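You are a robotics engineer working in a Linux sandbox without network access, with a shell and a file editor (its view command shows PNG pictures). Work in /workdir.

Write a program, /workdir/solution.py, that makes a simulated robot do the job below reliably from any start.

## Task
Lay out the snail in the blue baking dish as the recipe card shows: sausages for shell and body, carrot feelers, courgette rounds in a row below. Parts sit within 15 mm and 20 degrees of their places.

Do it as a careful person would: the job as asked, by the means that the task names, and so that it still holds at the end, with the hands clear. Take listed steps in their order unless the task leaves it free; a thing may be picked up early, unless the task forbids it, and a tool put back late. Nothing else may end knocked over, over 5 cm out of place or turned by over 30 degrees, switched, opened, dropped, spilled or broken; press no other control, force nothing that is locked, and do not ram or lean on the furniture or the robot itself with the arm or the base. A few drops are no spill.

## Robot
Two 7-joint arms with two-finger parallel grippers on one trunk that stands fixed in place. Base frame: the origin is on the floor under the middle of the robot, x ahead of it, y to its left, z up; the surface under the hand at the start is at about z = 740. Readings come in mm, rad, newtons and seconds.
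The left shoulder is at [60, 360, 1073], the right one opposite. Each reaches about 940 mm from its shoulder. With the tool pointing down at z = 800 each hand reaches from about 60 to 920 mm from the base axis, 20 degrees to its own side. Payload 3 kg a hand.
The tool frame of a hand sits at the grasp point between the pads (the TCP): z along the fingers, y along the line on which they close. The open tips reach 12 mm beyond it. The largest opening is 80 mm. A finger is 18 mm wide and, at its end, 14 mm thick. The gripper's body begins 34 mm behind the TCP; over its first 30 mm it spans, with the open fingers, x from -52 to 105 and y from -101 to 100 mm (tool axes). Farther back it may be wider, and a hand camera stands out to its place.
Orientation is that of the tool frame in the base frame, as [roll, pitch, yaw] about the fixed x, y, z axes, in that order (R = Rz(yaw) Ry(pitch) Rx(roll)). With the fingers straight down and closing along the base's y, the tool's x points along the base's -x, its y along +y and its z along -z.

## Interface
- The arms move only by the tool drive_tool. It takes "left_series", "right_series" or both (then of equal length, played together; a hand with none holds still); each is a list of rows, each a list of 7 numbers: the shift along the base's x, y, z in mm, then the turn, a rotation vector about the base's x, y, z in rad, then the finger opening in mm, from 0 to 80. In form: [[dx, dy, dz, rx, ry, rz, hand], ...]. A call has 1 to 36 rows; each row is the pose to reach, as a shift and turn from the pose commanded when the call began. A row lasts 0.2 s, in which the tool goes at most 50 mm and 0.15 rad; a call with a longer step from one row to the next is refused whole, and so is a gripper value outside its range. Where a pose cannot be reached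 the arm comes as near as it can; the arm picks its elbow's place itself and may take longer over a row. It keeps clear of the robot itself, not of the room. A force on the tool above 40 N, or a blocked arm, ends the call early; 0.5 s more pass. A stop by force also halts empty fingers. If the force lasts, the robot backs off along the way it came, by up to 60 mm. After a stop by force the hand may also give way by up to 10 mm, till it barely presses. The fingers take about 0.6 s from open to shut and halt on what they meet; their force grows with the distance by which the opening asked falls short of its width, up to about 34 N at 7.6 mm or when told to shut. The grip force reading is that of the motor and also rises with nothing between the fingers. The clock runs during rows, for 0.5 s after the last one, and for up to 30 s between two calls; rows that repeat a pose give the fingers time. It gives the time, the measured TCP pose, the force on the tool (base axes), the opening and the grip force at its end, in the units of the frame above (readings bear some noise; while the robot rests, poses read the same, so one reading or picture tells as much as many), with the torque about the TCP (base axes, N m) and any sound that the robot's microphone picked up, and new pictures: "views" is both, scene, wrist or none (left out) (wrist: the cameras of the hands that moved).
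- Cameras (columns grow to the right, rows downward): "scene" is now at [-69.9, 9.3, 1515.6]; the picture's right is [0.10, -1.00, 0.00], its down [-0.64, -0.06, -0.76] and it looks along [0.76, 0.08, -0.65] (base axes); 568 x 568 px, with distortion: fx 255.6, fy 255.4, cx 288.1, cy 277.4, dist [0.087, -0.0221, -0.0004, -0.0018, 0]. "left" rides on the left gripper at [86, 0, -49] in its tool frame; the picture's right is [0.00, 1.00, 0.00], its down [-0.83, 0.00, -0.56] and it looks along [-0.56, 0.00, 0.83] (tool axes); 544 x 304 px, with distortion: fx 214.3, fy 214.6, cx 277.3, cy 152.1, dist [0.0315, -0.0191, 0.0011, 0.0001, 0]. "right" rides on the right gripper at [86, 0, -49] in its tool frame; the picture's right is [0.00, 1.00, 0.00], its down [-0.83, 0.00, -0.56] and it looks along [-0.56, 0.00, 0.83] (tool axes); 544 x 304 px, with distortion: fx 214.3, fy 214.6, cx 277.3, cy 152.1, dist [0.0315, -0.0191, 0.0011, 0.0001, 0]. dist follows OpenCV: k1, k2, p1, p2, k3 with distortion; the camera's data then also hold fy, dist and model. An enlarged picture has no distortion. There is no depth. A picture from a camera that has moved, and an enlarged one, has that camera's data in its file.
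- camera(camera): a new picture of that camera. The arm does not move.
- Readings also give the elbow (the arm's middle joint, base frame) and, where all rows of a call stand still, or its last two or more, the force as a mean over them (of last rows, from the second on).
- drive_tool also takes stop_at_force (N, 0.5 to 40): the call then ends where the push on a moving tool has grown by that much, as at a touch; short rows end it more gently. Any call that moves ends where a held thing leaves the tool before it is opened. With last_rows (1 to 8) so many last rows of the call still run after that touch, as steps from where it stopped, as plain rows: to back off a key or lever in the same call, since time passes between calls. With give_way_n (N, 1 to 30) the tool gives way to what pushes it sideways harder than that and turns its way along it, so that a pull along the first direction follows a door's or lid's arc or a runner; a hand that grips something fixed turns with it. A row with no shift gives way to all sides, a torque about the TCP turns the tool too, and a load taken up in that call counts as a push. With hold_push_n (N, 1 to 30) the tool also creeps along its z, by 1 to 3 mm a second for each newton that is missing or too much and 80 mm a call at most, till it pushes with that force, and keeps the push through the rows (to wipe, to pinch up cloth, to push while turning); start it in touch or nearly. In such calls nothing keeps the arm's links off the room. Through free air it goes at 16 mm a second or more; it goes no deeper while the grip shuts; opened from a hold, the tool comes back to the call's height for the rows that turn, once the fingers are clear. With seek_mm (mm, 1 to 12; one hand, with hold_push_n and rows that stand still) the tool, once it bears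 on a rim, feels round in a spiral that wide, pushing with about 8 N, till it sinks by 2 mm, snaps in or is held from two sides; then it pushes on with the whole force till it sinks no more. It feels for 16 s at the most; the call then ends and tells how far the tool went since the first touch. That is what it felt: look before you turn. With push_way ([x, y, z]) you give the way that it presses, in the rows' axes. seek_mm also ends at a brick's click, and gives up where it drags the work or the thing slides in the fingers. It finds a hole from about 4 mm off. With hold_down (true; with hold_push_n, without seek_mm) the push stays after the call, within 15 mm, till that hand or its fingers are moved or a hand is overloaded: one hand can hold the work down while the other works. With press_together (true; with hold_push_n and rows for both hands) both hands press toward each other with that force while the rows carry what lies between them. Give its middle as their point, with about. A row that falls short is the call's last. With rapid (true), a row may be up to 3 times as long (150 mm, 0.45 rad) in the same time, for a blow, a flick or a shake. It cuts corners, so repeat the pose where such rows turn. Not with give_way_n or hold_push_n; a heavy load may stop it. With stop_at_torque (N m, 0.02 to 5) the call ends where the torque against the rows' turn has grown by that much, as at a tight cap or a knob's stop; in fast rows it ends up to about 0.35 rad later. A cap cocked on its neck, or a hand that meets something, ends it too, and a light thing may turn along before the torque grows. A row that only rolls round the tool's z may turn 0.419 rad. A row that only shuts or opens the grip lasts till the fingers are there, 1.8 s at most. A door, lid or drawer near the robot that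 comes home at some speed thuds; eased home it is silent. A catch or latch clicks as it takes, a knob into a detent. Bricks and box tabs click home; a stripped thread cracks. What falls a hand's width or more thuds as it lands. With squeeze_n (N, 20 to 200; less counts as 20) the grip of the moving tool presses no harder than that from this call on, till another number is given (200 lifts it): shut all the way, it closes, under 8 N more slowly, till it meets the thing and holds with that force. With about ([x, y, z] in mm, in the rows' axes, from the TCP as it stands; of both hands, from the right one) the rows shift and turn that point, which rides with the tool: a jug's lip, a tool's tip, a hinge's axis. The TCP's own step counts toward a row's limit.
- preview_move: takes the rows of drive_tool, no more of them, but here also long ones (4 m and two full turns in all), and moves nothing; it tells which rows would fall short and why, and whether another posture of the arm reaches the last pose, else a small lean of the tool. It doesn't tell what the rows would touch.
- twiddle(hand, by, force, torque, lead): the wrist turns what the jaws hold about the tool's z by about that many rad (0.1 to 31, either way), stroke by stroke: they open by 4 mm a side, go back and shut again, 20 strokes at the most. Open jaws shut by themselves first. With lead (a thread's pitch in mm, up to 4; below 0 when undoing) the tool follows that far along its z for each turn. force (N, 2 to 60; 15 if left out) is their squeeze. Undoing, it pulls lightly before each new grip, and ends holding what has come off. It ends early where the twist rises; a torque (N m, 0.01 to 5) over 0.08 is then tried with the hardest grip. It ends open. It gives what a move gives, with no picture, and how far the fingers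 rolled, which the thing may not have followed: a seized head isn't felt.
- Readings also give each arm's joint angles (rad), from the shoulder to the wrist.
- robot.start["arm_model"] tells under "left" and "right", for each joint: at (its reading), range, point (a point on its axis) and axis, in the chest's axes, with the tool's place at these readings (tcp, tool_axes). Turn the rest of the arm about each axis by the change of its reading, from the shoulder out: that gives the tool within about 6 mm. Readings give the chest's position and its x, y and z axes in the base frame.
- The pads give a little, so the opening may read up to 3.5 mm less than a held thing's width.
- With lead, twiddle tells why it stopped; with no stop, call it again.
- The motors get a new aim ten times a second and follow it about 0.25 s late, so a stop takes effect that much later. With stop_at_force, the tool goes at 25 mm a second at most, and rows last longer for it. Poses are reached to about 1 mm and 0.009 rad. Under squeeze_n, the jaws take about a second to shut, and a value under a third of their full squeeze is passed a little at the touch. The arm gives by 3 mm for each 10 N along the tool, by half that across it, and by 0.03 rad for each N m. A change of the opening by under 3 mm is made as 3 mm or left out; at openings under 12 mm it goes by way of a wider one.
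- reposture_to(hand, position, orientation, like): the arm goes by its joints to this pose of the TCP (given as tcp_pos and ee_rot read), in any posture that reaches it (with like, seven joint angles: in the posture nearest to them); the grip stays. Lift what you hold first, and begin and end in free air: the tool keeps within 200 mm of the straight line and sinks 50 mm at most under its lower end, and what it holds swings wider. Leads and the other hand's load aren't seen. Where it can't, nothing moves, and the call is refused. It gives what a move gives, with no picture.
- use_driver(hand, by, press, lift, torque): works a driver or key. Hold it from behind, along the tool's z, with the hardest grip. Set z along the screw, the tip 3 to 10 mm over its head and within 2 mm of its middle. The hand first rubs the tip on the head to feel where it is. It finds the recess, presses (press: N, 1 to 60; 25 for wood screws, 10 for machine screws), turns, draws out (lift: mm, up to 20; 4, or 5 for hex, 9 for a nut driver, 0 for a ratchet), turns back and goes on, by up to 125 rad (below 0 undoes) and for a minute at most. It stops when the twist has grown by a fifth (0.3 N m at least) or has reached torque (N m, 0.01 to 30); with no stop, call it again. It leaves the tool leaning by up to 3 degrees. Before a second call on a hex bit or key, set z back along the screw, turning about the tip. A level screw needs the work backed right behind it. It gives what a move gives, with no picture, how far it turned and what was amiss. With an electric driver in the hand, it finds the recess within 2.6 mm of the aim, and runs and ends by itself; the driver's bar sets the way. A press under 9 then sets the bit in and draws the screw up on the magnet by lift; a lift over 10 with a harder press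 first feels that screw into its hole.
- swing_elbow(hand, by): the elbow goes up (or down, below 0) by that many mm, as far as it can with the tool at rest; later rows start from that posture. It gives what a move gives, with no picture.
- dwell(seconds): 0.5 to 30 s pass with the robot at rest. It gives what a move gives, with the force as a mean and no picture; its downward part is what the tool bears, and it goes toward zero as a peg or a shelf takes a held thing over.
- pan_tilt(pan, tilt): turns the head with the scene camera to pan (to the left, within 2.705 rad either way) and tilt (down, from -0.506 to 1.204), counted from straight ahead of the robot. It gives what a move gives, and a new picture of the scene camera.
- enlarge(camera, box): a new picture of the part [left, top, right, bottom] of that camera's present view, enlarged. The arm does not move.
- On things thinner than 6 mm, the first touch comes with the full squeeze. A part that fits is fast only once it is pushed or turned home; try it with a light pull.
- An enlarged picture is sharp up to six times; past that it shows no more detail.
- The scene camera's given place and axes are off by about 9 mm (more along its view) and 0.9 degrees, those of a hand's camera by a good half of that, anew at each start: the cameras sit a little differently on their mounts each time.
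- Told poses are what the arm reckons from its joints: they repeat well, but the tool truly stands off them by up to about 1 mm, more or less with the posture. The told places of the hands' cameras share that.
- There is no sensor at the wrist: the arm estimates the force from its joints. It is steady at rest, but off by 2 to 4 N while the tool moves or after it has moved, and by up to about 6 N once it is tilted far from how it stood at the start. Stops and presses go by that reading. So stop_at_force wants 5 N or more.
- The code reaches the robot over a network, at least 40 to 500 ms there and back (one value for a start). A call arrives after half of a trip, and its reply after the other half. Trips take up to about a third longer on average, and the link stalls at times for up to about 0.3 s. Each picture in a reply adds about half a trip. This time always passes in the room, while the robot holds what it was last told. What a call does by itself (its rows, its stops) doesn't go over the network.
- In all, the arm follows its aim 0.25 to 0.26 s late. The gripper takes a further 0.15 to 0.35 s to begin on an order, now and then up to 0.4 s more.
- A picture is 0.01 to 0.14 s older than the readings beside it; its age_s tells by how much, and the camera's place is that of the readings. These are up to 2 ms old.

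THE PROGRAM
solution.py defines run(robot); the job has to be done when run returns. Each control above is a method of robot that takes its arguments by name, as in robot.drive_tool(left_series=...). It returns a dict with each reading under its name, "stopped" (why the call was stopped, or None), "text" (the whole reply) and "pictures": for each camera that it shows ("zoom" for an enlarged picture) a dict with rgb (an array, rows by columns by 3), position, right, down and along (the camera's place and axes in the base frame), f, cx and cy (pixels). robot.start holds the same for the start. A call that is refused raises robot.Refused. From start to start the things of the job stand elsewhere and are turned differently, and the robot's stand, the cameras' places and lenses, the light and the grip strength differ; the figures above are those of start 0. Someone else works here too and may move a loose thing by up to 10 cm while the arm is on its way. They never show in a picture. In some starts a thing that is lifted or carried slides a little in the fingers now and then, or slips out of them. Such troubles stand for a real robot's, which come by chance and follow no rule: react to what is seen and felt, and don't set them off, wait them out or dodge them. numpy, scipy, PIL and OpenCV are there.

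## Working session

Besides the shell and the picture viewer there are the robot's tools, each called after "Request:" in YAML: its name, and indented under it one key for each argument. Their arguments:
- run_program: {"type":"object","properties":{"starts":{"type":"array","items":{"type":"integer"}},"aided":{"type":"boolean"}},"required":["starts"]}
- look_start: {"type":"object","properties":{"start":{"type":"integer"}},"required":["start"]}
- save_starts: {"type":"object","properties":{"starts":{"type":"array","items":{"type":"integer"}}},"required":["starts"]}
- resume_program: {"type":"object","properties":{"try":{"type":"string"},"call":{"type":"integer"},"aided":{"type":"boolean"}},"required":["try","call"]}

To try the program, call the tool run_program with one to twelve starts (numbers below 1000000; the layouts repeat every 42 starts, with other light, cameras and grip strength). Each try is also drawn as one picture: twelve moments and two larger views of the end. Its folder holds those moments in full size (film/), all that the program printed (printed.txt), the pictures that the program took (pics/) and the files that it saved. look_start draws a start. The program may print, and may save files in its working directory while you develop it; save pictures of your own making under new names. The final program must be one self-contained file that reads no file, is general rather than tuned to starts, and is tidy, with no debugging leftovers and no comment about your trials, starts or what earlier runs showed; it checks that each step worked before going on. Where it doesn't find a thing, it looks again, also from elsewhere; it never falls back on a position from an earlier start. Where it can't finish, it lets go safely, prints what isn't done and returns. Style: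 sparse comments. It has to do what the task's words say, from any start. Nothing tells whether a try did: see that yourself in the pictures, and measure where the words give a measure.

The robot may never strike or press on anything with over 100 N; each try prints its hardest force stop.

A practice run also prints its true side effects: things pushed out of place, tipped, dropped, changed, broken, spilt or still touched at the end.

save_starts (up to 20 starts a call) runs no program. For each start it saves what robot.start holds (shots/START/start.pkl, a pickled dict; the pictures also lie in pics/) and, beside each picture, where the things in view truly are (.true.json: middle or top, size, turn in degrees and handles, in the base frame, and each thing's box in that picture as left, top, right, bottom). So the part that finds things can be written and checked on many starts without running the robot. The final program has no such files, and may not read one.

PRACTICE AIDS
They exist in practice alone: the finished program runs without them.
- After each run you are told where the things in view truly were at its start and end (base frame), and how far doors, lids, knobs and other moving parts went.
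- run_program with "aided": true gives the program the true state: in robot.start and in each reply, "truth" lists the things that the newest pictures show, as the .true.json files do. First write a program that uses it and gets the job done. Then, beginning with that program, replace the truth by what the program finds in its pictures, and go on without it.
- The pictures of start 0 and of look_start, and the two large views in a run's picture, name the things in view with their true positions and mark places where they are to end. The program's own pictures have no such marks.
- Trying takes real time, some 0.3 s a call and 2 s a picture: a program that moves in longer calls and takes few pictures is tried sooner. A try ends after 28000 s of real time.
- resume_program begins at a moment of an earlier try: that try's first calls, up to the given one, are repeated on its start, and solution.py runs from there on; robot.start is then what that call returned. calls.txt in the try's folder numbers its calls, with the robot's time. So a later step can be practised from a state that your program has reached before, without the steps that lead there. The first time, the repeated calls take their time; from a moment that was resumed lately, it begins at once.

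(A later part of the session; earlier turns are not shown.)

```bash
cd /workdir; cat src/a_geom.py src/b_vision.py
```

```text
"""Lay out the sausage snail of the recipe card in the blue baking dish. Lengths are in mm."""
import contextlib
import copy

import cv2
import numpy as np
from scipy.ndimage import binary_fill_holes, map_coordinates, uniform_filter1d
from scipy.spatial import KDTree
from scipy.spatial.transform import Rotation

TABLE_Z, BOARD_Z, FLOOR_Z, RIM_Z = 740.0, 752.0, 758.0, 792.0
UP = np.array([0.0, 0.0, 1.0])
DOWN = np.diag([-1.0, 1.0, -1.0])
TIP = 12.4

# The card's view from above, step by step: kind, middle (right of and above the dish's middle), turn in degrees.
RECIPE = [
    [("round", x, -95.3, 0) for x in (150, 100, 50, 0, -50, -100, -150)],
    [("horseshoe", -64.0, 17.8, 90), ("tight", -24.0, 34.8, -90), ("long", -85.1, 63.1, 45),
     ("long", -85.2, -27.5, 135), ("short", -4.4, 69.8, -45), ("short", -4.4, -0.5, -135)],
    [("straight", 12.5, -52.6, 0), ("straight", 85.5, -12.0, 68), ("carrot", 86.0, 71.6, 108),
     ("carrot", 137.3, 61.5, 50)],
]


# ---------------------------------------------------------------- geometry

def norm(a):
    return np.linalg.norm(a, axis=-1)


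def unit(a):
    return a / (norm(a)[..., None] + 1e-12)


def dot(a, b):
    return (a * b).sum(-1)


def rot(vector):
    vector = np.array(vector, float)
    return Rotation.from_rotvec(vector.reshape(-1, 3)).as_matrix().reshape(*vector.shape, 3)


def inverse(matrix):
    return np.swapaxes(matrix, -1, -2)


def turned(matrix, vector):
    return (matrix @ vector[..., None])[..., 0]


def rotvec(matrix):
    return Rotation.from_matrix(matrix).as_rotvec()


def rot_z(angle):
    return rot(np.multiply.outer(angle, UP))


def wrap(angle):
    return (angle + np.pi) % (2 * np.pi) - np.pi


def swing(a, b):
    """The shortest turn from direction a to direction b, as a rotation vector."""
    axis = np.cross(a, b)
    return unit(axis) * np.arctan2(norm(axis), dot(a, b))[..., None]


def rect_distance(points, hx, hy, corner=0.0):
    x, y = abs(points[..., 0]) - hx + corner, abs(points[..., 1]) - hy + corner
    return np.hypot(np.maximum(x, 0), np.maximum(y, 0)) + np.minimum(np.maximum(x, y), 0) - corner


def extrude(flat, height):
    return np.hypot(np.maximum(flat, 0), np.maximum(height, 0)) + np.minimum(np.maximum(flat, height), 0)


def rect_loop(hx, hy, corner, step):
    """Points round a rounded rectangle, and their outward normals."""
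    points, normals = [], []
    for i, signs in enumerate([(1, 1, 0), (-1, 1, 0), (-1, -1, 0), (1, -1, 0)]):
        centre = np.array([hx - corner, hy - corner, 0]) * signs
        for a in (i + np.linspace(0, 1, 7 if corner else 2)) * np.pi / 2:
            normals.append(np.array([np.cos(a), np.sin(a), 0]))
            points.append(centre + corner * normals[-1])
        start, normal, length = points[-1], normals[-1], 2 * ((hy if i % 2 else hx) - corner)
        for s in np.linspace(0, length, int(length / step) + 2)[1:-1]:
            points.append(start + s * np.cross(UP, normal))
            normals.append(normal)
    return np.array(points), np.array(normals)


def facing(normals, outward):
    return normals * np.where(dot(normals, outward) < 0, -1, 1)[:, None]


class Tube:
    """A sausage: an arc along x that bulges toward +y, with round ends."""
    colour, radius, half_height = "meat", 9.3, 9.0

    def __init__(self, bend, half_length):
        self.bend, self.half_length, self.half_angle = bend, half_length, half_length / bend
        self.hub = -bend * (1 + np.cos(self.half_angle)) / 2
        self.beads, self.tangents = self.spine(np.linspace(-half_length, half_length, 15))
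        self.bead_radius, self.bulge = self.radius, self.beads[7, 1]
        self.rocks = 2 < self.bulge < 8
        ball = unit(np.array([(x, y, z) for x in (-1, 0, 1) for y in (-1, 0, 1) for z in (-1, 0, 1) if x or y or z]))
        self.skin = (self.beads[:, None] + ball * [self.radius, self.radius, self.half_height]).reshape(-1, 3)
        self.skin = self.skin[self.distance(self.skin) > -0.6]

    def spine(self, s):
        a = np.asarray(s) / self.bend
        return (np.stack([self.bend * np.sin(a), self.hub + self.bend * np.cos(a), 0 * a], -1),
                np.stack([np.cos(a), -np.sin(a), 0 * a], -1))

    def distance(self, points):
        x, y = points[..., 0], points[..., 1] - self.hub
        a = np.clip(np.arctan2(x, y), -self.half_angle, self.half_angle)
        return np.sqrt((x - self.bend * np.sin(a)) ** 2 + (y - self.bend * np.cos(a)) ** 2
                       + points[..., 2] ** 2) - self.radius

    def grips(self):
        """Places to grip, the directions along the pads there, and their costs."""
        if self.bend < 25:
            return np.array([self.beads[7], self.beads[0] * (0, 1, 0)]), np.eye(3)[:2], np.array([0, 0.8])
        s = np.linspace(-1, 1, 13)
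        return *self.spine(s * (self.half_length - 3)), 0.4 * s ** 2 + 0.8 * s ** 6

    def drag_points(self):
        """Pairs of places on the top, for the two fingertips."""
        places = np.array([[-0.6, 0.6], [-0.85, 0.2], [-0.2, 0.85]]) * self.half_length
        return self.spine(places)[0] + self.half_height * UP

    def extent(self, centre, along, across):
        """From where to where the part reaches across a grip, between the pads."""
        beads = self.spine(np.linspace(-1, 1, 61) * self.half_length)[0] - centre[:, None]
        square = self.radius ** 2 - np.maximum(abs(dot(beads, along[:, None])) - 9, 0) ** 2
        middle, half = dot(beads, across[:, None]), np.where(square > 0, np.sqrt(abs(square)), -np.inf)
        return (middle - half).min(1), (middle + half).max(1)

    def outline(self, eye):
        sight = unit(self.beads - eye)
        side = unit(np.cross(self.tangents, sight))
        centres, normals = [self.beads, self.beads], [side, -side]
        a = np.linspace(0, np.pi, 9)[1:-1, None]
        for i, way in ((0, -1), (-1, 1)):
            centres.append(np.tile(self.beads[i], (len(a), 1)))
            normals.append(np.cos(a) * side[i] + way * np.sin(a) * np.cross(sight[i], side[i]))
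        normals = np.vstack(normals)
        points = np.vstack(centres) + self.radius * normals
        free = norm(np.cross(self.beads - eye, unit(points - eye)[:, None])).min(1) > self.radius - 0.4
        free[1::2] &= norm(points[1::2] - (0, self.hub, 0)) > 15
        return points[free], normals[free]


class Slab:
    """An upright prism on a rounded rectangle."""
    rocks = False

    def __init__(self, colour, hx, hy, corner, half_height, step=5.0):
        self.colour, self.size, self.half_height = colour, (hx, hy, corner), half_height
        self.loop, self.normals = rect_loop(hx, hy, corner, step)
        self.skin = np.vstack([self.loop + z * half_height * UP for z in (-1, 0, 1)])
        self.beads, self.bead_radius = (self.loop - 0.8 * half_height * self.normals)[::2], 1.25 * half_height

    def distance(self, points):
        return extrude(rect_distance(points, *self.size), abs(points[..., 2]) - self.half_height)

    def grips(self):
        if self.size[2]:
            return np.zeros((12, 3)), rot_z(np.arange(12) * np.pi / 12)[..., 0], np.zeros(12)
        centres = np.vstack([np.outer(np.arange(-18, 19, 6), (1, 0, 0)), np.outer((-6, -3, 0, 3, 6), (0, 1, 0))])
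        return centres, np.eye(3)[[0] * 7 + [1] * 5], norm(centres / (18, 6, 1)) ** 2 + np.repeat((0, 0.6), (7, 5))

    def drag_points(self):
        ways = rot_z(np.arange(6 if self.size[2] else 1) * np.pi / 6)[..., 0] * 0.55 * self.size[0]
        return np.stack([-ways, ways], 1) + self.half_height * UP

    def extent(self, centre, along, across):
        reach = dot(self.skin - centre[:, None], across[:, None])
        return reach.min(1), reach.max(1)

    def outline(self, eye):
        front = dot(self.loop - eye, self.normals) < 0
        points, normals = [], []
        for way in (1, -1):
            edge = self.loop + way * self.half_height * UP
            shown = front != (way * eye[2] > self.half_height)
            across = unit(np.cross(np.cross(UP, self.normals), edge - eye))
            points.append(edge[shown])
            normals.append(facing(across, self.normals + way * UP)[shown])
        flip = front != np.roll(front, 1)
        for z in (-0.5, 0, 0.5):
            edge = (self.loop + np.roll(self.loop, 1, 0))[flip] / 2 + z * self.half_height * UP
            points.append(edge)
            normals.append(facing(unit(np.cross(UP, edge - eye)), edge))
        return np.vstack(points), np.vstack(normals)


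class Dish:
    """Its origin is the middle of the rim."""
    colour, size, half_height = "blue", (135.0, 190.0, 25.0), RIM_Z - 2.5 - BOARD_Z

    def __init__(self):
        self.loop, self.normals = rect_loop(*self.size, 12.0)

    def distance(self, points):
        """For clearance, the wall's outer corners count as square."""
        inner, outer, z = rect_distance(points, *self.size), rect_distance(points, *self.size[:2]), points[..., 2]
        wall = np.maximum(outer - 3, -inner - 4)
        return np.minimum(extrude(wall, z - 2.5), extrude(inner, z + RIM_Z - 2.5 - FLOOR_Z))

    def outline(self, eye):
        sight = unit(self.loop - eye)
        normals = facing(unit(np.cross(np.cross(UP, self.normals), sight)), self.normals)
        shown = dot(sight, self.normals) > -0.12
        return (self.loop + 2.5 * normals)[shown], normals[shown]


SHAPES = {
    "long": Tube(71.0, 44.2), "short": Tube(54.3, 31.0), "horseshoe": Tube(37.0, 46.8), "tight": Tube(20.2, 19.4),
    "straight": Tube(1e4, 38.2), "carrot": Slab("orange", 25, 6.5, 0, 6.5), "round": Slab("green", 18, 18, 18, 7),
    "board": Slab("white", 170, 430, 0, 6, 20.0), "dish": Dish(),
}
PERIOD = {"round": np.pi / 12, "straight": np.pi, "carrot": np.pi}


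class Body:
    def __init__(self, kind, p=(0, 0, 0), R=np.eye(3)):
        self.kind, self.shape = kind, SHAPES[kind]
        self.p, self.R = np.array(p, float), R
        self.flat, self.views, self.tone, self.other_tone = True, [], 0.0, 0.0
        self.known = self.suspect = self.pale = self.upside_down = False
        self.searches = self.relays = self.misses = self.flips = 0

    def moved(self, p, R):
        other = copy.copy(self)
        other.p, other.R = np.array(p, float), R
        return other

    def local(self, points):
        return (points - self.p) @ self.R

    def world(self, points):
        return points @ self.R.T + self.p

    def distance(self, points):
        return self.shape.distance(self.local(points))

    @property
    def yaw(self):
        return np.arctan2(self.R[1, 0], self.R[0, 0])

    @property
    def tilt(self):
        return np.arccos(min(abs(self.R[2, 2]), 1.0))

    def face_up(self):
        """Of the poses that look alike, take the one with z uppermost."""
        if self.kind == "straight":
            y = unit(np.cross(UP, self.R[:, 0]))
            self.R = np.column_stack([self.R[:, 0], y, np.cross(self.R[:, 0], y)])
        elif self.kind == "carrot":
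            self.R = max((self.R @ rot([k * np.pi / 2, 0, 0]) for k in range(4)), key=lambda R: R[2, 2])
        elif self.R[2, 2] < 0:
            self.R = self.R @ DOWN

    def offset(self, other):
        """How far apart two poses of a part are, in mm and rad."""
        period = PERIOD.get(self.kind, 2 * np.pi)
        turn = abs((self.yaw - other.yaw + period / 2) % period - period / 2)
        return norm(self.p - other.p), 0.0 if self.kind == "round" else turn


class World:
    """The table with the board, the dish, the card that leans behind them, and the parts."""
    CARD_FOOT, CARD_MIDDLE, CARD_HALF, CARD_LEAN = 198.0, 17.0, 218.0, 0.34

    def __init__(self, x, y, yaw):
        self.dish = Body("dish", (x, y, RIM_Z - 2.5), rot_z(yaw))
        self.board = Body("board", (x, y, BOARD_Z - 6), rot_z(yaw))
        self.parts = [Body(slot[0]) for step in RECIPE for slot in step]
        self.failed_grasps = []

    def goal(self, slot):
        kind, right, above, turn = slot
        p = self.dish.world(np.array([above, -right, 0.0]))
        p[2] = FLOOR_Z + SHAPES[kind].half_height
        return Body(kind, p, rot_z(self.dish.yaw + np.radians(turn - 90)))

    def level(self, points):
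        on_board = rect_distance(self.board.local(points), *self.board.shape.size) < 0
        in_dish = rect_distance(self.dish.local(points), *Dish.size) < 0
        return np.where(in_dish, FLOOR_Z, np.where(on_board, BOARD_Z, TABLE_Z))

    def behind_card(self, local):
        return (local[..., 0] - self.CARD_FOOT - self.CARD_LEAN * (local[..., 2] + 6)) / np.hypot(1, self.CARD_LEAN)

    def card_distance(self, points):
        local = self.board.local(points)
        return extrude(-self.behind_card(local), abs(local[..., 1] - self.CARD_MIDDLE) - self.CARD_HALF) - 3

    def fixed_distance(self, points):
        return np.minimum.reduce([points[..., 2] - TABLE_Z, self.board.distance(points), self.dish.distance(points),
                                  self.card_distance(points)])

    def others(self, skip=None):
        return [part for part in self.parts if part.known and part is not skip]

    def contents(self):
        return [part for part in self.others() if self.level(part.p) == FLOOR_Z]

    def part_distance(self, points, skip=None):
        result = np.full(points.shape[:-1], 60.0)
        x, y = np.ascontiguousarray(points[..., 0]), np.ascontiguousarray(points[..., 1])
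        low = points[..., 2] < 815
        for part in self.others(skip):
            near = low & (abs(x - part.p[0]) < 85) & (abs(y - part.p[1]) < 85)
            result[near] = np.minimum(result[near], part.distance(points[near]))
        return result

    def distance(self, points, skip=None):
        return np.minimum(self.fixed_distance(points), self.part_distance(points, skip))

    def hidden(self, eye, points):
        """Whether the board's edge, the dish's wall or the card stands between the eye and the points."""
        def sight_at(z):
            return points + (eye - points) * ((z - points[:, 2]) / (eye[2] - points[:, 2]))[:, None]
        board = (points[:, 2] < BOARD_Z - 0.5) & (self.board.distance(sight_at(BOARD_Z)) < 1)
        foot, rim = (rect_distance(self.dish.local(q), *Dish.size) for q in (points, sight_at(RIM_Z)))
        wall = (points[:, 2] < RIM_Z - 8) & ((foot * rim < 0) | (abs(rim) < 6))
        a, b = self.board.local(points), self.board.local(eye)
        depth_a, depth_b = self.behind_card(a), self.behind_card(b)
        crossing = a[:, 1] + (b[1] - a[:, 1]) * depth_a / np.maximum(depth_a - depth_b, 1e-6)
        return board | wall | ((depth_a > 0) & (abs(crossing - self.CARD_MIDDLE) < self.CARD_HALF))


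def finger_points(opening):
    """The outline of both fingers in the tool frame: a block at the tip, flaring out toward the hand."""
    one = [(x, y, z) for x in (-9, -3, 3, 9) for y, z in
           ((0, TIP), (7, TIP), (14, TIP), (14, 7), (14, 2), (14, -3), (17.5, -9), (21, -15), (24.5, -21), (29, -29))]
    one = np.array(one + [(x, 0, 5) for x in (-9, 9)], float)
< truncated lines 345-506 >
...rmals, np.cross(points - body.p, normals), 1 / scale]
                if view.camera in cameras:
                    j, axes = 7 * len(bodies) + 6 * cameras.index(view.camera), view.told_R.T
                    row[:, j:j + 6] = -np.c_[normals @ axes, np.cross(points - view.p, normals) @ axes]
                rows.append(row * scale[:, None])
                ways.append(way[seen] * scale)
        for i, camera in enumerate(cameras):
            j = 7 * len(bodies) + 6 * i
            weight = np.array([5, 5, 12, 0.012, 0.012, 0.012]) ** -2.0
            prior[j:j + 6, j:j + 6], pull[j:j + 6] = np.diag(weight), -weight * np.r_[camera.shift, camera.turn]
        rows, ways, step = np.vstack(rows), np.concatenate(ways), np.zeros(size)
        for width in (0.6 * span, 0.3 * span, 0.25 * span):
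            weighted = rows.T / (1 + ((ways - rows @ step) / width) ** 2)
            step = np.linalg.solve(weighted @ rows + prior, weighted @ ways + pull)
        for i, body in enumerate(bodies):
            body.p, body.R = body.p + step[7 * i:7 * i + 3], rot(step[7 * i + 3:7 * i + 6]) @ body.R
        for i, camera in enumerate(cameras):
            change = step[7 * len(bodies) + 6 * i:][:6]
            camera.shift, camera.turn = camera.shift + change[:3], camera.turn + change[3:]


def leeway(*sigmas):
    return np.diag(np.array(sigmas, float) ** -2)


def sliding(body):
    return leeway(20, 20, 0.01, 1e-4, 1e-4, 0.5, 0.35)


def floating(body):
    return leeway(20, 20, 8, 0.4, 0.4, 0.5, 0.35)


def agreement(world, body, views, skip=None, tolerance=1.4):
    """The share of the visible outline that lies on an edge, and how many of its points are visible."""
    hits = total = 0
    for view in views:
        _, _, way, scale = find_edges(world, body, view, tolerance + 2.1, skip or body)
        seen = ~np.isnan(way)
        swell = np.clip(np.median(way[seen]), 0, 1.5) if seen.any() else 0
        miss = np.where(seen, way - swell, 99) / np.maximum(1.6 / scale, tolerance)
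        hits, total = hits + (1 / (1 + miss ** 4)).sum(), total + len(way)
    return hits / max(total, 1), total


def best_views(body, views, count=4, least=0.12):
    merit = [view.merit(body.world(body.shape.beads)).mean() for view in views]
    return [views[i] for i in np.argsort(merit)[::-1][:count] if merit[i] > least]


def laid_flat(world, body):
    flat = body.moved(body.p, rot(swing(body.R[:, 2], UP)) @ body.R)
    flat.p[2], flat.flat = world.level(body.p) + body.shape.half_height, True
    return flat


def rocked(flat):
    """A gently bent sausage also stays on its back, with its ends in the air."""
    return flat.moved(flat.p + np.sqrt(0.5) * flat.shape.bulge * UP, flat.R @ rot([-np.pi / 4, 0, 0]))


def fit(world, guess, views, spans, skip):
    """The pose near the guess that the views show, taken as flat where that fits as well; and its agreement."""
    free = guess.moved(guess.p, guess.R)
    free.views, free.flat = views, False
    adjust(world, [free], views, spans, floating, skip=skip)
    free.face_up()
    options = [(free, 0.0)]
    flat = laid_flat(world, free)
    for body in [flat, rocked(flat)] if flat.shape.rocks else [flat]:
        if abs(body.p[2] - free.p[2]) < 6:
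            adjust(world, [body], views, (4, 3, 2), sliding, skip=skip)
            skin = body.world(body.shape.skin)
            level = np.ptp(world.level(body.p + 1.1 * (skin - body.p))) == 0
            alone = level and world.part_distance(skin, skip).min() > -2
            if world.fixed_distance(skin).min() > -2.5:
                options.append((body, (0.2 if alone else 0.06) - 0.02 * (body is not flat)))
    best = guess, 0.0, 0.0
    for body, bonus in options:
        quality, total = agreement(world, body, views, skip)
        skin = body.world(body.shape.skin)
        rests = world.fixed_distance(skin).min() > -6 and world.distance(skin, skip).min() < 6
        if rests and total >= 20 and (body.tilt < 1.2 or body.kind == "round") and quality + bonus > best[2]:
            best = body, quality, quality + bonus
    return best[:2]


def adopt(part, found):
    part.p, part.R, part.flat, part.views, part.known = found.p, found.R, found.flat, found.views, True


def template_guesses(world, kind, blob, grid):
    """Flat poses of that kind which cover the blob of the top-down map best."""
    shape, cell = SHAPES[kind], norm(grid[0, 1] - grid[0, 0])
    span = np.arange(-30, 31) * cell
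    patch = np.stack([*np.meshgrid(span, span, indexing="ij"), np.zeros((61, 61))], -1)
    found = []
    for yaw in [0.0] if kind == "round" else np.arange(0, PERIOD.get(kind, 2 * np.pi), np.pi / 12):
        distance = shape.distance(patch @ rot_z(yaw))
        inside, ring = distance < 0, (distance > 2) & (distance < 9)
        match = cv2.filter2D(blob, -1, np.float32(inside / inside.sum() - 0.7 * ring / ring.sum()),
                             borderType=cv2.BORDER_CONSTANT)
        at = np.unravel_index(match.argmax(), match.shape)
        found.append((match[at], laid_flat(world, Body(kind, grid[at], rot_z(world.board.yaw + yaw)))))
    found.sort(key=lambda pair: -pair[0])
    guesses = []
    for match, guess in found:
        if match > max(0.3, found[0][0] - 0.25) and all(guess.offset(other)[1] > 1 for other in guesses):
            guesses.append(guess)
    return guesses[:2]


def detect(world, views):
    """Look in the views for the parts whose places aren't known."""
    xs, ys = np.meshgrid(np.arange(-340, 300, 2.0), np.arange(-590, 590, 2.0), indexing="ij")
    grid = world.board.world(np.stack([xs, ys, 0 * xs + 14], -1))
    points = grid.reshape(-1, 3)
    weights = [(view.merit(points) * ~world.hidden(view.p, points)) ** 6 for view in views]
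    for colour in ("green", "orange", "meat"):
        if all(part.known for part in world.parts if part.shape.colour == colour):
            continue
        chart = sum(w * view.score(colour, points) for w, view in zip(weights, views)) / (sum(weights) + 1e-5)
        chart = np.float32(chart.reshape(xs.shape))
        chart = np.maximum(chart, binary_fill_holes(chart > 0.45) * np.float32(0.8 if colour == "green" else 0))
        tried = {}
        while True:
            missing = {part.kind: part for part in world.parts if not part.known and part.shape.colour == colour}
            for part in world.others():
                near = norm(grid - part.p) < 70
                chart[near] *= part.distance(grid[near] * (1, 1, 0) + part.p[2] * UP) > 3
            solid = cv2.morphologyEx(np.uint8(chart > 0.45), cv2.MORPH_OPEN, np.ones((4, 4)))
            count, labels, stats, _ = cv2.connectedComponentsWithStats(solid)
            options = []
            for i in (i for i in range(1, count) if 50 < stats[i, 4] < 3000):
                left, top, width, height, _ = stats[i]
                box = np.s_[max(top - 12, 0):top + height + 12, max(left - 12, 0):left + width + 12]
                for kind in missing:
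                    key = (kind, *stats[i])
                    if key not in tried:
                        tried[key] = fit_blob(world, kind, chart[box] * (labels[box] == i), grid[box], views)
                    found, quality = tried[key]
                    if quality > 0.6:
                        inside = labels[box] == i
                        distance = found.distance(grid[box] * (1, 1, 0) + found.p[2] * UP)
                        if inside[distance < 0].sum() > 0.5 * (distance < 0).sum():
                            options.append((quality + 0.5 * (distance[inside] < 4).mean(), key))
            if not options:
                break
            key = max(options)[1]
            adopt(missing[key[0]], tried[key][0])
            tried[key] = None, 0


def fit_blob(world, kind, blob, grid, views):
    best = None, 0.0
    for leans in ([(0, 0)], [(0.7, 0), (-0.7, 0)] + [(0, 0.7), (0, -0.7), (1.5, 0), (0, 1.5)] * (kind == "round")):
        for guess in template_guesses(world, kind, blob, grid):
            chosen = best_views(guess, views)
            for lean in leans if chosen else ():
                start = guess.moved(guess.p, guess.R @ rot([*lean, 0]))
                best = max(best, fit(world, start, chosen, (12, 9, 6, 4, 3, 2), start), key=lambda pair: pair[1])
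        if not 0.4 < best[1] < 0.85:
            break
    return best


def track(world, part, views):
    """Confirm or correct a part's pose by new views; False if they show that it isn't there."""
    views = best_views(part, views, least=0.45)
    if agreement(world, part, views)[1] < 18:
        return True
    trial = part.moved(part.p, part.R)
    adjust(world, [trial], views, (9, 6, 4, 3, 2), sliding, skip=part)
    shift, turn = trial.offset(part)
    quality = agreement(world, trial, views, part)[0]
    if quality > 0.55 and shift < 2.5 and turn < 0.07 and part.views:
        part.views = views + best_views(part, part.views, max(4 - len(views), 0))
        adjust(world, [part], part.views, (3, 2), sliding if part.flat else floating)
    elif quality > 0.7 and part.flat and world.level(trial.p) == world.level(part.p):
        trial.views = views
        adopt(part, trial)
    else:
        rough = agreement(world, part, views, tolerance=3)[0]
        return shift < 3.5 and turn < 0.15 and rough > (0.55 if part.views else 0.75)
    return True


def review(world, views):
    """Bring the parts up to date with new views."""
    for part in world.others():
        part.known = track(world, part, views)
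    for part in world.parts:
        if not part.known and best_views(part, views):
            found, quality = fit(world, part, best_views(part, views), (12, 9, 6, 4, 3, 2), part)
            if quality > 0.75:
                adopt(part, found)
    if len(world.others()) < len(world.parts):
        detect(world, views)


def beyond_noise(values, noise):
    return values ** 5 / (values ** 4 + np.array(noise) ** 4)


def fit_held(world, part, view):
    """Correct the pose of a part between the fingers where the view clearly shows that it has slid."""
    p, R, _ = view.tool
    pivot, to_tool = p + 5 * R[:, 2], np.eye(7)
    to_tool[:3, :3], to_tool[:3, 3:6], to_tool[3:6, 3:6] = R.T, np.cross(pivot - part.p, R.T), R.T
    stiffness = to_tool.T @ leeway(1.5, 0.6, 1.5, 0.15, 0.1, 0.1, 1.5) @ to_tool
    quality, total = agreement(world, part, [view])
    best, found = max(quality + 0.25, 0.55), None
    for slide, pitch in [(0, 0)] + [(0, 0.35), (0, -0.35), (10, 0), (-10, 0)] * bool(quality < 0.35 and total >= 15):
        turn = rot(pitch * R[:, 1])
        trial = part.moved(pivot + turn @ (part.p - pivot) + slide * R[:, 0], turn @ part.R)
        adjust(world, [trial], [view], (9, 6, 4, 3, 2), lambda body: stiffness, skip=part)
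        quality, total = agreement(world, trial, [view], part)
        if total >= 10 and quality > best:
            best, found = quality + 0.15, trial
    if found:
        sight = unit(pivot - view.p)
        axes = np.column_stack([sight, R[:, 1], np.cross(sight, R[:, 1])])
        shift = axes @ beyond_noise((found.world(part.local(pivot)) - pivot) @ axes, (12, 2, 2))
        turn = R @ beyond_noise(rotvec(found.R @ part.R.T) @ R, (0.2, 0.1, 0.14))
        part.p, part.R = pivot + shift + rot(turn) @ (part.p - pivot), rot(turn) @ part.R


def paleness(world, parts, views):
    """How much paler than the others each curved sausage looks; their undersides aren't browned."""
    found = {}
    for view in views:
        colour, tones = view.log_colour(), {}
        for part in (part for part in parts if part.known and part.kind not in PERIOD):
            beads = part.world(part.shape.beads)
            sight = unit(view.p - beads)
            side = unit(np.cross(part.shape.tangents @ part.R.T, sight))
            points = np.vstack([beads + part.shape.half_height * unit(sight + UP) + d * side for d in (-3, 0, 3)])
            pixels = np.int32(view.project(points[view.shows(points) & ~world.hidden(view.p, points)]) + 0.5)
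            if len(pixels) >= 20 and view.merit(beads).mean() > 0.15:
                tones[part] = np.median(colour[pixels[:, 1], pixels[:, 0]], 0) @ (-1, 3, -1)
        for part in tones if len(tones) > 1 else ():
            rest = [tone for other, tone in tones.items() if other is not part]
            found.setdefault(part, []).append(tones[part] - np.median(rest))
    return {part: np.median(values) for part, values in found.items()}


def spot_dish(view):
    """The dish's rough place (x, y, yaw) in a view from the head, or None."""
    xs, ys = np.meshgrid(np.arange(300, 1100, 4.0), np.arange(-600, 600, 4.0), indexing="ij")
    grid = np.stack([xs, ys, 0 * xs + (FLOOR_Z + RIM_Z) / 2], -1)
    colour = view.log_colour()
    pixels = view.project(grid)
    blue = map_coordinates(colour[..., 2] - colour[..., 0], [pixels[..., 1], pixels[..., 0]], order=1)
    for threshold in (0.26, 0.2, 0.34, 0.14, 0.42, 0.08):
        mask = cv2.morphologyEx(np.uint8(blue > threshold), cv2.MORPH_CLOSE, np.ones((3, 3)))
        mask = cv2.morphologyEx(np.uint8(binary_fill_holes(mask)), cv2.MORPH_OPEN, np.ones((7, 7)))
        for contour in cv2.findContours(mask, cv2.RETR_EXTERNAL, cv2.CHAIN_APPROX_NONE)[0]:
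            (x, y), (a, b), angle = cv2.minAreaRect(np.float32(grid[contour[:, 0, 1], contour[:, 0, 0], :2]))
            area = 16 * cv2.contourArea(cv2.convexHull(contour))
            if 245 < min(a, b) < 320 and 360 < max(a, b) < 425 and area > 0.85 * a * b:
                return x, y, wrap(2 * np.radians(angle + (90 if a > b else 0))) / 2
    return None


def dish_stands(world, views):
    quality, total = agreement(world, world.dish, views, tolerance=4.5)
    return total < 15 or quality > 0.45


def contents_stand(world, view):
    """Whether the view shows parts in the dish, and where they were."""
    seen = np.reshape([agreement(world, part, [view], tolerance=3) for part in world.contents()], (-1, 2))
    return seen[:, 0] @ seen[:, 1] > max(0.6 * seen[:, 1].sum(), 30)


def calibrate(world, views):
    """Fit the dish, the board and the cameras' mounts to the views."""
    cameras = list(dict.fromkeys(view.camera for view in views))
    balance_white(world, views)
    adjust(world, [world.dish], views, (30, 20, 12), sliding)
    adjust(world, [world.dish], views, (20, 12, 8, 5, 3, 2), sliding, cameras)
    world.board = world.board.moved(world.dish.p * (1, 1, 0) + (BOARD_Z - 6) * UP, world.dish.R)
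    for view in views:
        view.mask = None
    balance_white(world, views)
    adjust(world, [world.board], views, (20, 10, 5, 3), sliding)


def refine(world, views):
    """Fit the mounts once more, to the parts that lie flat as well."""
    cameras = list(dict.fromkeys(view.camera for view in views))
    flat = [part for part in world.others() if part.flat]
    adjust(world, [world.dish, world.board] + flat, views, (3, 2, 2), sliding, cameras)
    for part in world.others():
        adopt(part, fit(world, part, part.views, (3, 2), part)[0])
```

```bash
cd /workdir; sed -n 340,352p src/a_geom.py; sed -n 1,160p src/b_vision.py
```

```text
def finger_points(opening):
    """The outline of both fingers in the tool frame: a block at the tip, flaring out toward the hand."""
    one = [(x, y, z) for x in (-9, -3, 3, 9) for y, z in
           ((0, TIP), (7, TIP), (14, TIP), (14, 7), (14, 2), (14, -3), (17.5, -9), (21, -15), (24.5, -21), (29, -29))]
    one = np.array(one + [(x, 0, 5) for x in (-9, 9)], float)
    one = one + np.multiply.outer(np.asarray(opening) / 2, (0, 1, 0))[..., None, :]
    return np.concatenate([one, one * (1, -1, 1)], -2)


HAND_POINTS = np.vstack([rect_loop(30, 101, 0, 16)[0] - 34 * UP, rect_loop(52, 101, 0, 40)[0] - 62 * UP,
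                         rect_loop(20, 23, 0, 16)[0] + (86, 0, -36), rect_loop(24, 23, 0, 30)[0] + (94, 0, -70),
                         rect_loop(11, 60, 0, 16)[0] + (-41, 0, -40)]
                        + [rect_loop(60, 60, 60, 99)[0][::4] - z * UP for z in (130, 200, 260)])


# ---------------------------------------------------------------- vision

class Camera:
    """A camera's white point, and its mounting error as a shift and turn in its own axes."""

    def __init__(self):
        self.white, self.shift, self.turn = np.zeros(3), np.zeros(3), np.zeros(3)


class View:
    def __init__(self, picture, camera, tool=None):
        self.camera, self.rgb, self.scores = camera, picture["rgb"], {}
        u, _, vt = np.linalg.svd(np.array([picture["right"], picture["down"], picture["along"]], float))
        self.told_R, self.told_p = u @ vt, np.array(picture["position"], float)
        self.f = np.array([picture["f"], picture.get("fy", picture["f"])])
        self.centre = np.array([picture["cx"], picture["cy"]])
        self.lens = np.array(picture.get("dist", np.zeros(5)), float)
        self.tool, self.mask = tool, None

    @property
    def p(self):
        return self.told_p + self.camera.shift @ self.told_R

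    @property
    def R(self):
        return self.told_R @ rot(self.camera.turn @ self.told_R).T

    def project(self, points):
        q = (points - self.p) @ self.R.T
        x, y = (q[..., k] / np.maximum(q[..., 2], 1e-3) for k in (0, 1))
        r2 = np.minimum(x * x + y * y, 2.6)
        k1, k2, p1, p2, k3 = self.lens
        gain = 1 + r2 * (k1 + r2 * (k2 + r2 * k3))
        x, y = x * gain + 2 * p1 * x * y + p2 * (r2 + 2 * x * x), y * gain + p1 * (r2 + 2 * y * y) + 2 * p2 * x * y
        return np.clip(np.stack([x, y], -1) * self.f + self.centre, -5000, 5000)

    def shows(self, points):
        """Whether the points fall in the picture, clear of the fingers."""
        if self.mask is None:
            self.mask = np.zeros(self.rgb.shape[:2], np.uint8)
            self.mask[3:-3, 3:-3] = 1
            if self.tool:
                p, R, opening = self.tool
                for finger in np.split(finger_points(opening), 2):
                    root = finger[finger[:, 2] < 0]
                    for piece in (finger[finger[:, 2] > -4] - 1.5 * UP, np.vstack([root, root * (1, 1, 0) - 34 * UP])):
                        hull = cv2.convexHull(np.int32(self.project(piece @ R.T + p)))
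                        cv2.fillPoly(self.mask, [hull], 0)
                        cv2.polylines(self.mask, [hull], True, 0, 6)
        pixels = np.int32(np.clip(self.project(points) + 0.5, 0, np.array(self.mask.shape[::-1]) - 1))
        return self.mask[pixels[..., 1], pixels[..., 0]] > 0

    def log_colour(self):
        return np.log(cv2.GaussianBlur(self.rgb.astype(np.float32), (0, 0), 0.8) + 8)

    def score(self, colour, points):
        """How much the picture has that colour at the points, from 0 to 1."""
        if colour not in self.scores:
            red, green, blue = np.moveaxis(self.log_colour() - self.camera.white, -1, 0)
            u, v = red - green, green - blue
            greenness = np.minimum(v - 1.4 * u, v - 0.85 * u)
            wood = greenness[(u > 0.06) & (u < 0.3)]
            wood = np.clip(np.percentile(wood, 85), 0.01, 0.09) if len(wood) > 3000 else 0.01
            clipped = cv2.blur(self.rgb, (3, 3))[..., 0] > 247
            value = {"meat": (u - 0.65 * v - 0.05) / 0.15,
                     "red": np.maximum((u - 0.14) / 0.24, clipped * (u + v - 0.4) / 0.3),
                     "orange": np.minimum((u + v - 0.45) / 0.36, (v - 0.7 * u - 0.01) / 0.14),
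                     "green": np.minimum(greenness - wood - 0.02, 0.25 - u) / 0.11,
                     "blue": -(u + v + 0.05) / 0.24, "white": 1.25 - (u + v) / 0.28}[colour]
            self.scores[colour] = np.clip(value, 0, 1).astype(np.float32)
        pixels = self.project(points)
        return map_coordinates(self.scores[colour], [pixels[..., 1], pixels[..., 0]], order=1, mode="nearest")

    def merit(self, points):
        """Near, steep views count the most."""
        sight = self.p - points
        return self.shows(points) * (sight[..., 2] / norm(sight)) * (200 / norm(sight))


def balance_white(world, views):
    grid = np.array([(x, side * y, 6.0) for x in range(-150, 151, 15) for y in range(250, 411, 15) for side in (1, -1)])
    points = world.board.world(grid)
    for camera in {view.camera for view in views}:
        samples = []
        for view in (view for view in views if view.camera is camera):
            pixels = np.int32(view.project(points[view.shows(points) & ~world.hidden(view.p, points)]))
            samples.append(view.log_colour()[pixels[:, 1], pixels[:, 0]])
            view.scores = {}
        samples = np.vstack(samples)
        camera.white = np.median(samples - samples[:, 1:2], 0)


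def overlapped(world, view, points, colour, skip):
    """Whether another part covers the points in the view, or joins them in the same colour."""
    result = np.zeros(len(points), bool)
    eye = view.p
    sight, depth = unit(points - eye), norm(points - eye)
    for part in world.others(skip):
        if norm(np.cross(part.p - eye, sight)).min(initial=99) < 60:
            beads = part.world(part.shape.beads) - eye
            along = sight @ beads.T
            near = dot(beads, beads) - along ** 2 < (part.shape.bead_radius + 1.0) ** 2
            alike = (part.shape.colour == "green") == (colour == "green")
            result |= (near & ((along < depth[:, None] + 5) | alike)).any(1)
    return result


def find_edges(world, body, view, span, skip):
    """Visible outline points of a body, their normals, the way from them to the seen edge, and px per mm."""
    eye = view.p
    points, normals = body.shape.outline(body.local(eye))
    points, normals = body.world(points), normals @ body.R.T
    shown = view.shows(points) & view.shows(points + normals) & ~world.hidden(eye, points + 0.6 * UP)
    points, normals = points[shown], normals[shown]
    shown = ~overlapped(world, view, points, body.shape.colour, skip)
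    points, normals = points[shown], normals[shown]
    scale = norm(view.project(points + normals) - view.project(points))
    if not len(points):
        return points, normals, scale, scale
    pitch = np.maximum(0.5 / scale, 0.3)
    count = int(span / np.median(pitch)) + 8
    steps = np.arange(-count, count + 1)
    colour = "red" if body.kind == "carrot" else body.shape.colour
    profile = view.score(colour, points[:, None] + (pitch[:, None] * steps)[..., None] * normals[:, None])
    smooth = uniform_filter1d(profile, 5, axis=1)
    drop = smooth[:, :-9] - smooth[:, 9:]
    above, below = profile[:, 4:-5], profile[:, 5:-4]
    valid = (above >= 0.5) & (below < 0.5) & (drop > 0.4)
    way = pitch[:, None] * (steps[4:-5] + (above - 0.5) / np.maximum(above - below, 1e-6))
    pick = np.arange(len(points)), np.where(valid, drop - 0.4 * abs(way) / span, -9).argmax(1)
    return points, normals, np.where(valid[pick], way[pick], np.nan), scale


def adjust(world, bodies, views, spans, stiffness, cameras=(), skip=None):
    """Move the bodies, and the mounts of the given cameras, till the outlines lie on the seen edges.

    stiffness(body) weighs a body's shift and turn away from the pose that it had before, and its blur in px."""
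    anchors = [(body.p.copy(), body.R, stiffness(body)) for body in bodies]
    size = 7 * len(bodies) + 6 * len(cameras)
    for span in spans:
        rows, ways, prior, pull = [], [], np.zeros((size, size)), np.zeros(size)
        for i, body in enumerate(bodies):
            k = 7 * i
            p, R, weight = anchors[i]
            prior[k:k + 7, k:k + 7] = weight
            pull[k:k + 7] = weight @ np.r_[p - body.p, rotvec(R @ body.R.T), 0]
            for view in views:
                points, normals, way, scale = find_edges(world, body, view, span, skip or body)
                seen = ~np.isnan(way)
                points, normals, scale = points[seen], normals[seen], np.minimum(scale[seen], 2.0)
                row = np.zeros((len(points), size))
                row[:, k:k + 7] = np.c_[normals, np.cross(points - body.p, normals), 1 / scale]
                if view.camera in cameras:
                    j, axes = 7 * len(bodies) + 6 * cameras.index(view.camera), view.told_R.T
                    row[:, j:j + 6] = -np.c_[normals @ axes, np.cross(points - view.p, normals) @ axes]
                rows.append(row * scale[:, None])
                ways.append(way[seen] * scale)
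        for i, camera in enumerate(cameras):
```

```bash
cd /workdir; cat src/e_job.py | head -270
```

```text
# ---------------------------------------------------------------- the job

# Where a hand looks from: ahead of, outward of and above the board's middle; the tool's turn and lean.
SURVEY = [(-60, 20, 184, 1.2, 0), (-70, 60, 254, 0.3, 0), (-30, 130, 254, -1.3, 0), (-200, 290, 214, 0, -0.2),
          (-10, 330, 184, 0, 0), (-50, 420, 184, -1.3, 0), (80, 370, 184, -2.8, 0.25)]
SLOTS = [slot for step in RECIPE for slot in step]
ASIDE = (105.0, 25.0)  # right of the shell: where a pale sausage is compared with the laid ones, in the same light
GENTLE_GRIP = 20.3  # N; under a harder grip, the push of a second hand would crush a sausage


class Job:
    def __init__(self, robot):
        self.robot, self.world, self.dish_moved, self.doubted = robot, None, False, set()
        self.arms = [Arm(robot, "left", 1), Arm(robot, "right", -1)]
        self.laid, self.tries, self.last, self.troubles = {}, dict.fromkeys(SLOTS, 0), None, 0
        self.squeezes = []

    def attempt(self, step, *arguments):
        """Do a step; if it goes wrong, say so and give False."""
        try:
            step(*arguments)
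            return True
        except (Mishap, self.robot.Refused, ValueError, IndexError) as trouble:
            if isinstance(trouble, (ValueError, IndexError)): debug(_tb.format_exc())
            print(f"Trouble: {trouble}.")
            self.troubles += 1
            return False

    def park(self, arm):
        if arm.at(arm.rest, DOWN):
            return
        if self.world:
            arm.travel(self.world, arm.rest, DOWN)
        elif arm.move((arm.rest, DOWN)):
            raise Mishap(f"the {arm.name} hand can't move aside")

    def use(self, arm):
        self.park(self.arms[arm is self.arms[0]])
        if arm.tangled and not arm.load:
            debug("   untangle", arm.name)
            arm.untangle(self.world)

    def nearest_arm(self, p):
        return min(self.arms, key=lambda arm: norm(arm.shoulder - p))

    # ------------------------------------------------------------ looking

    def find_dish(self):
        for arm in self.arms:
            self.park(arm)
        for pan, tilt in ((None, None), (0.0, 0.8), (0.3, 0.65), (-0.3, 0.65), (0.0, 0.5)):
            reply = self.robot.camera(camera="scene") if pan is None else self.robot.pan_tilt(pan=pan, tilt=tilt)
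            place = spot_dish(View(reply["pictures"]["scene"], Camera()))
            if place:
                return place
        raise Mishap("the blue dish isn't in sight")

    def look_over(self, arm, stations, twist=0.0):
        self.use(arm)
        board = self.world.board
        return [arm.look(self.world, board.world(np.array([ahead, arm.side * outward, above])), turn + twist, lean)
                for ahead, outward, above, turn, lean in stations]

    def survey(self, stations=SURVEY, twist=0.0):
        first, second = sorted(self.arms, key=lambda arm: arm.at(arm.rest, DOWN))
        return self.look_over(first, stations, twist) + self.look_over(second, stations, twist)

    def begin(self):
        self.world = world = World(*self.find_dish())
        views = self.survey()
        calibrate(world, views)
        if agreement(world, world.dish, views)[0] < 0.6:
            raise Mishap("the dish isn't where it seemed to be")
        detect(world, views)
        refine(world, views)
        for part, pale in paleness(world, world.parts, views).items():
            part.suspect = part.shape.rocks and pale > 0.16
            if pale > 0.1: debug(f"   survey: {part.kind} {part.p} pale {pale:.2f}")

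    def follow_dish(self):
        """Find the dish anew; what lies in it has gone with it."""
        world, old = self.world, self.world.dish
        x, y, yaw = self.find_dish()
        world.dish = old.moved((x, y, old.p[2]), rot_z(yaw))
        views = self.survey(SURVEY[:3])
        adjust(world, [world.dish], views, (30, 20, 12, 8, 5, 3, 2), sliding)
        for part in world.others():
            if rect_distance(old.local(part.p), *Dish.size) < 0:
                part.p, part.R = world.dish.world(old.local(part.p)), world.dish.R @ old.R.T @ part.R
                part.views = []
        review(world, views)
        self.dish_moved = False

    def look_round(self, p, twist):
        arm = self.nearest_arm(p)
        self.use(arm)
        return [arm.look(self.world, np.array([p[0], p[1], z]), turn - twist)
                for z, turn in ((880, 0.9), (930, -0.3), (880, -1.5))]

    def locate(self):
        """Find what is missing: first round the place where it was, then everywhere."""
        if self.dish_moved:
            self.follow_dish()
        for part in self.world.parts:
            if not part.known and part.searches < 3:
                if part.p.any():
                    review(self.world, self.look_round(part.p, 0.3 * part.searches))
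                if not part.known:
                    twist = (-0.4, 0.4, -0.8)[part.searches]
                    for other in self.world.parts:
                        other.searches += 1
                    review(self.world, self.survey(twist=twist))
        for part in self.world.others():
            part.searches = 0

    def check_dish(self, arm):
        """Where the hand's view casts doubt on the dish's place, look from higher up."""
        if not dish_stands(self.world, [arm.view]) and not contents_stand(self.world, arm.view):
            debug("   dish in doubt")
            pose = arm.aim_p, arm.aim_R
            self.confirm_dish(self.look_over(arm, SURVEY[:2]))
            arm.travel(self.world, *pose, look=True)

    def confirm_dish(self, views):
        self.dish_moved = not dish_stands(self.world, views)
        if self.dish_moved:
            raise Mishap("the dish has moved")

    def check_parts(self, view):
        """Track the parts in a new view; gives those that don't lie as they were thought to."""
        changed = set()
        for part in self.world.others():
            before = part.moved(part.p, part.R)
            part.known = track(self.world, part, [view])
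            shift, turn = part.offset(before)
            if not part.known or shift > 2.5: debug(f"   track {part.kind} {before.p} known {part.known} {shift:.1f} {turn:.2f}")
            if not part.known or shift > 4 or turn > 0.12:
                changed.add(part)
        return changed

    # ------------------------------------------------------------ handling

    def approach(self, arm, part, p, R, opening):
        """Hover, look once more, and go down to the pose by feel; gives the shift that the look called for."""
        self.use(arm)
        arm.grip, before = float(np.clip(opening, 0, 80)), part.moved(part.p, part.R)
        arm.travel(self.world, p - HOVER * R[:, 2], R, look=True)
        self.check_dish(arm)
        rechecked, self.doubted = self.doubted, self.check_parts(arm.view)
        if self.doubted - rechecked:
            raise Mishap("something seems to have moved")
        for other in self.doubted:
            other.known = True
        shift = part.world(before.local(p)) - p
        if abs(arm.opening - arm.grip) > 2:
            arm.set_grip(arm.grip)
        hover = p + shift - HOVER * R[:, 2], R
        if arm.move(hover, (p + shift, R), stop_at_force=8) and norm(arm.p - p - shift) > 3:
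            debug("   stop at", arm.p, "for", p + shift)
            arm.move(hover)
            part.known = False
            raise Mishap(f"the fingers met something above the {part.kind}")
        return shift

    def withdraw(self, arm):
        back = arm.aim_p - 32 * arm.aim_R[:, 2]
        if arm.move((back, arm.aim_R), (back + 40 * UP, arm.aim_R), look=True):
            arm.see()

    def pick(self, arm, part, grasp):
        self.world.failed_grasps.append(grasp)  # till it has worked
        self.approach(arm, part, grasp.p, grasp.R, grasp.opening)
        self.shut_on(arm, part, grasp)
        self.world.failed_grasps.pop()

    def shut_on(self, arm, part, grasp):
        arm.set_grip(0)
        if abs(grasp.width - arm.opening - 2) > 2: debug(f"   opening {arm.opening:.1f} for {grasp.width:.1f}")
        if not 0.6 * grasp.width - 1 < arm.opening < grasp.width + 4 + 20 * abs(grasp.skew):
            arm.set_grip(min(grasp.opening, arm.opening + WIDE_RELEASE))
            self.withdraw(arm)
            part.known = False
            raise Mishap(f"the fingers didn't shut on the {part.kind}")
        arm.load, arm.hold, part.views = part, grasp[None], []
        arm.hold.cost = np.zeros(1)
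        self.squeezes.append(arm.squeeze)

    def reach(self, arm, options):
        """The grasps that this arm can get to."""
        options = options[:]
        hover = carried(HAND_POINTS, options.p - HOVER * options.R[..., 2], options.R)
        options.cost = (options.cost + arm_cost(arm, options.p, options.R) + 0.3 * arm.at(arm.rest, DOWN)
                        + cramp(self.world.card_distance(hover).min(-1), 12, 4, 7)
                        + 0.04 * abs(arm.angles(options.p, options.R)[1] - arm.angles(arm.p, arm.R)[1]))
        return options.best()

    def plan(self, part, goal, skews=(0.0,)):
        """Ways to move the part, cheapest first: cost, arm, grasp, and whether it goes straight to the goal."""
        plans, every = [], grasps(self.world, part, skews)
        for arm in self.arms:
            options = self.reach(arm, every)
            if not options:
                continue
            direct = goal and layings(self.world, arm, part, goal, options[options.skew == 0], disc(6, 3), 300)
            if direct:
                plans.append((direct.cost[0], arm, direct[0], True))
            options.cost = options.cost + relay_cost(part, options) + 2.5 + 3 * part.relays
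            options = options.best()
            if options:
                plans.append((options.cost[0], arm, options[0], False))
        return sorted(plans, key=lambda plan: plan[0])

    def relay(self, arm, goal):
        """Where to set the held part down in the open, best placed for going on to the goal."""
        world, part = self.world, arm.load
        options = relays(world, arm, part, arm.hold, self.nearest_arm(goal.p) if goal else arm, goal)
        if not options:
            raise Mishap(f"there is no room for the {part.kind}")
        if goal:
            options = options.distinct(options.to_R[:, :2, 0] * 1.5, options.to_p[:, :2] / 90)[:6]
            pose = part.p, part.R
            for k in range(len(options)):
                self.release_at(part, options.to_p[k], options.to_R[k], arm.hold)
                options.cost[k] += min([plan[0] for plan in self.plan(part, goal) if plan[3]] + [30])
            part.p, part.R = pose
            debug("   relay costs", options.cost)
        return options.best()[0]

    def release_at(self, part, p, R, hold):
        part.p, part.R = p + R @ hold.held_p[0], R @ hold.held_R[0]
        part.face_up()
        adopt(part, laid_flat(self.world, part))

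    def check_hold(self, arm):
        """See in the hand's last view how the part lies between the fingers."""
        world, part, hold = self.world, arm.load, arm.hold
        part.p, part.R = arm.p + arm.R @ hold.held_p[0], arm.R @ hold.held_R[0]
        if part.relays < 3:
            fit_held(world, part, arm.view)
        _d = (part.p - arm.p) @ arm.R - hold.held_p[0], np.degrees(rotvec(arm.R.T @ part.R @ hold.held_R[0].T))
        if norm(_d[0]) > 1 or norm(_d[1]) > 2: debug(f"   held {agreement(world, part, [arm.view])[0]:.2f}", *_d, arm.opening)
        if arm.opening < 4:
            raise Mishap(f"the {part.kind} has slipped out")
        hold.held_p, hold.held_R = ((part.p - arm.p) @ arm.R)[None], (arm.R.T @ part.R)[None]

    def carry(self, arm, goal, direct):
        """Lay the held part at the goal, or else in the open."""
        world, part, hold = self.world, arm.load, arm.hold
        aims = direct and layings(world, arm, part, goal, hold, disc(8, 2), 50)
        aim = aims[0] if aims else self.relay(arm, goal)
        arm.travel(world, aim.to_p + HOVER * UP, aim.to_R, look=True)
        if not self.dish_moved:
            self.check_dish(arm)
        self.check_hold(arm)
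        gap = RELEASE if aims else WIDE_RELEASE
        if aims:
            aims = layings(world, arm, part, goal, hold, disc(8, 2), 50)
            if aims:
                aim = aims[0]
                if aim.cost > 1.5: debug(f"   aim cost {aim.cost:.1f} shift", aim.to_p + aim.to_R @ aim.held_p - goal.p)
            elif norm(rotvec(hold.held_R[0] @ aim.held_R.T)) > 0.26 or norm(hold.held_p[0] - aim.held_p) > 5:
                part.relays += 1
                return self.carry(arm, goal, False)
        R = aim.to_R
        p = resting(world, part.shape, aim.to_p, R, hold.held_p[0], hold.held_R[0], aim.width + gap)[0]
        if norm(p + HOVER * UP - arm.p) > 15 or norm(rotvec(R @ arm.R.T)) > 0.15:
            arm.travel(world, p + HOVER * UP, R)
        stop = arm.move((p + HOVER * UP, R), (p - 1.0 * UP, R), stop_at_force=6)
```

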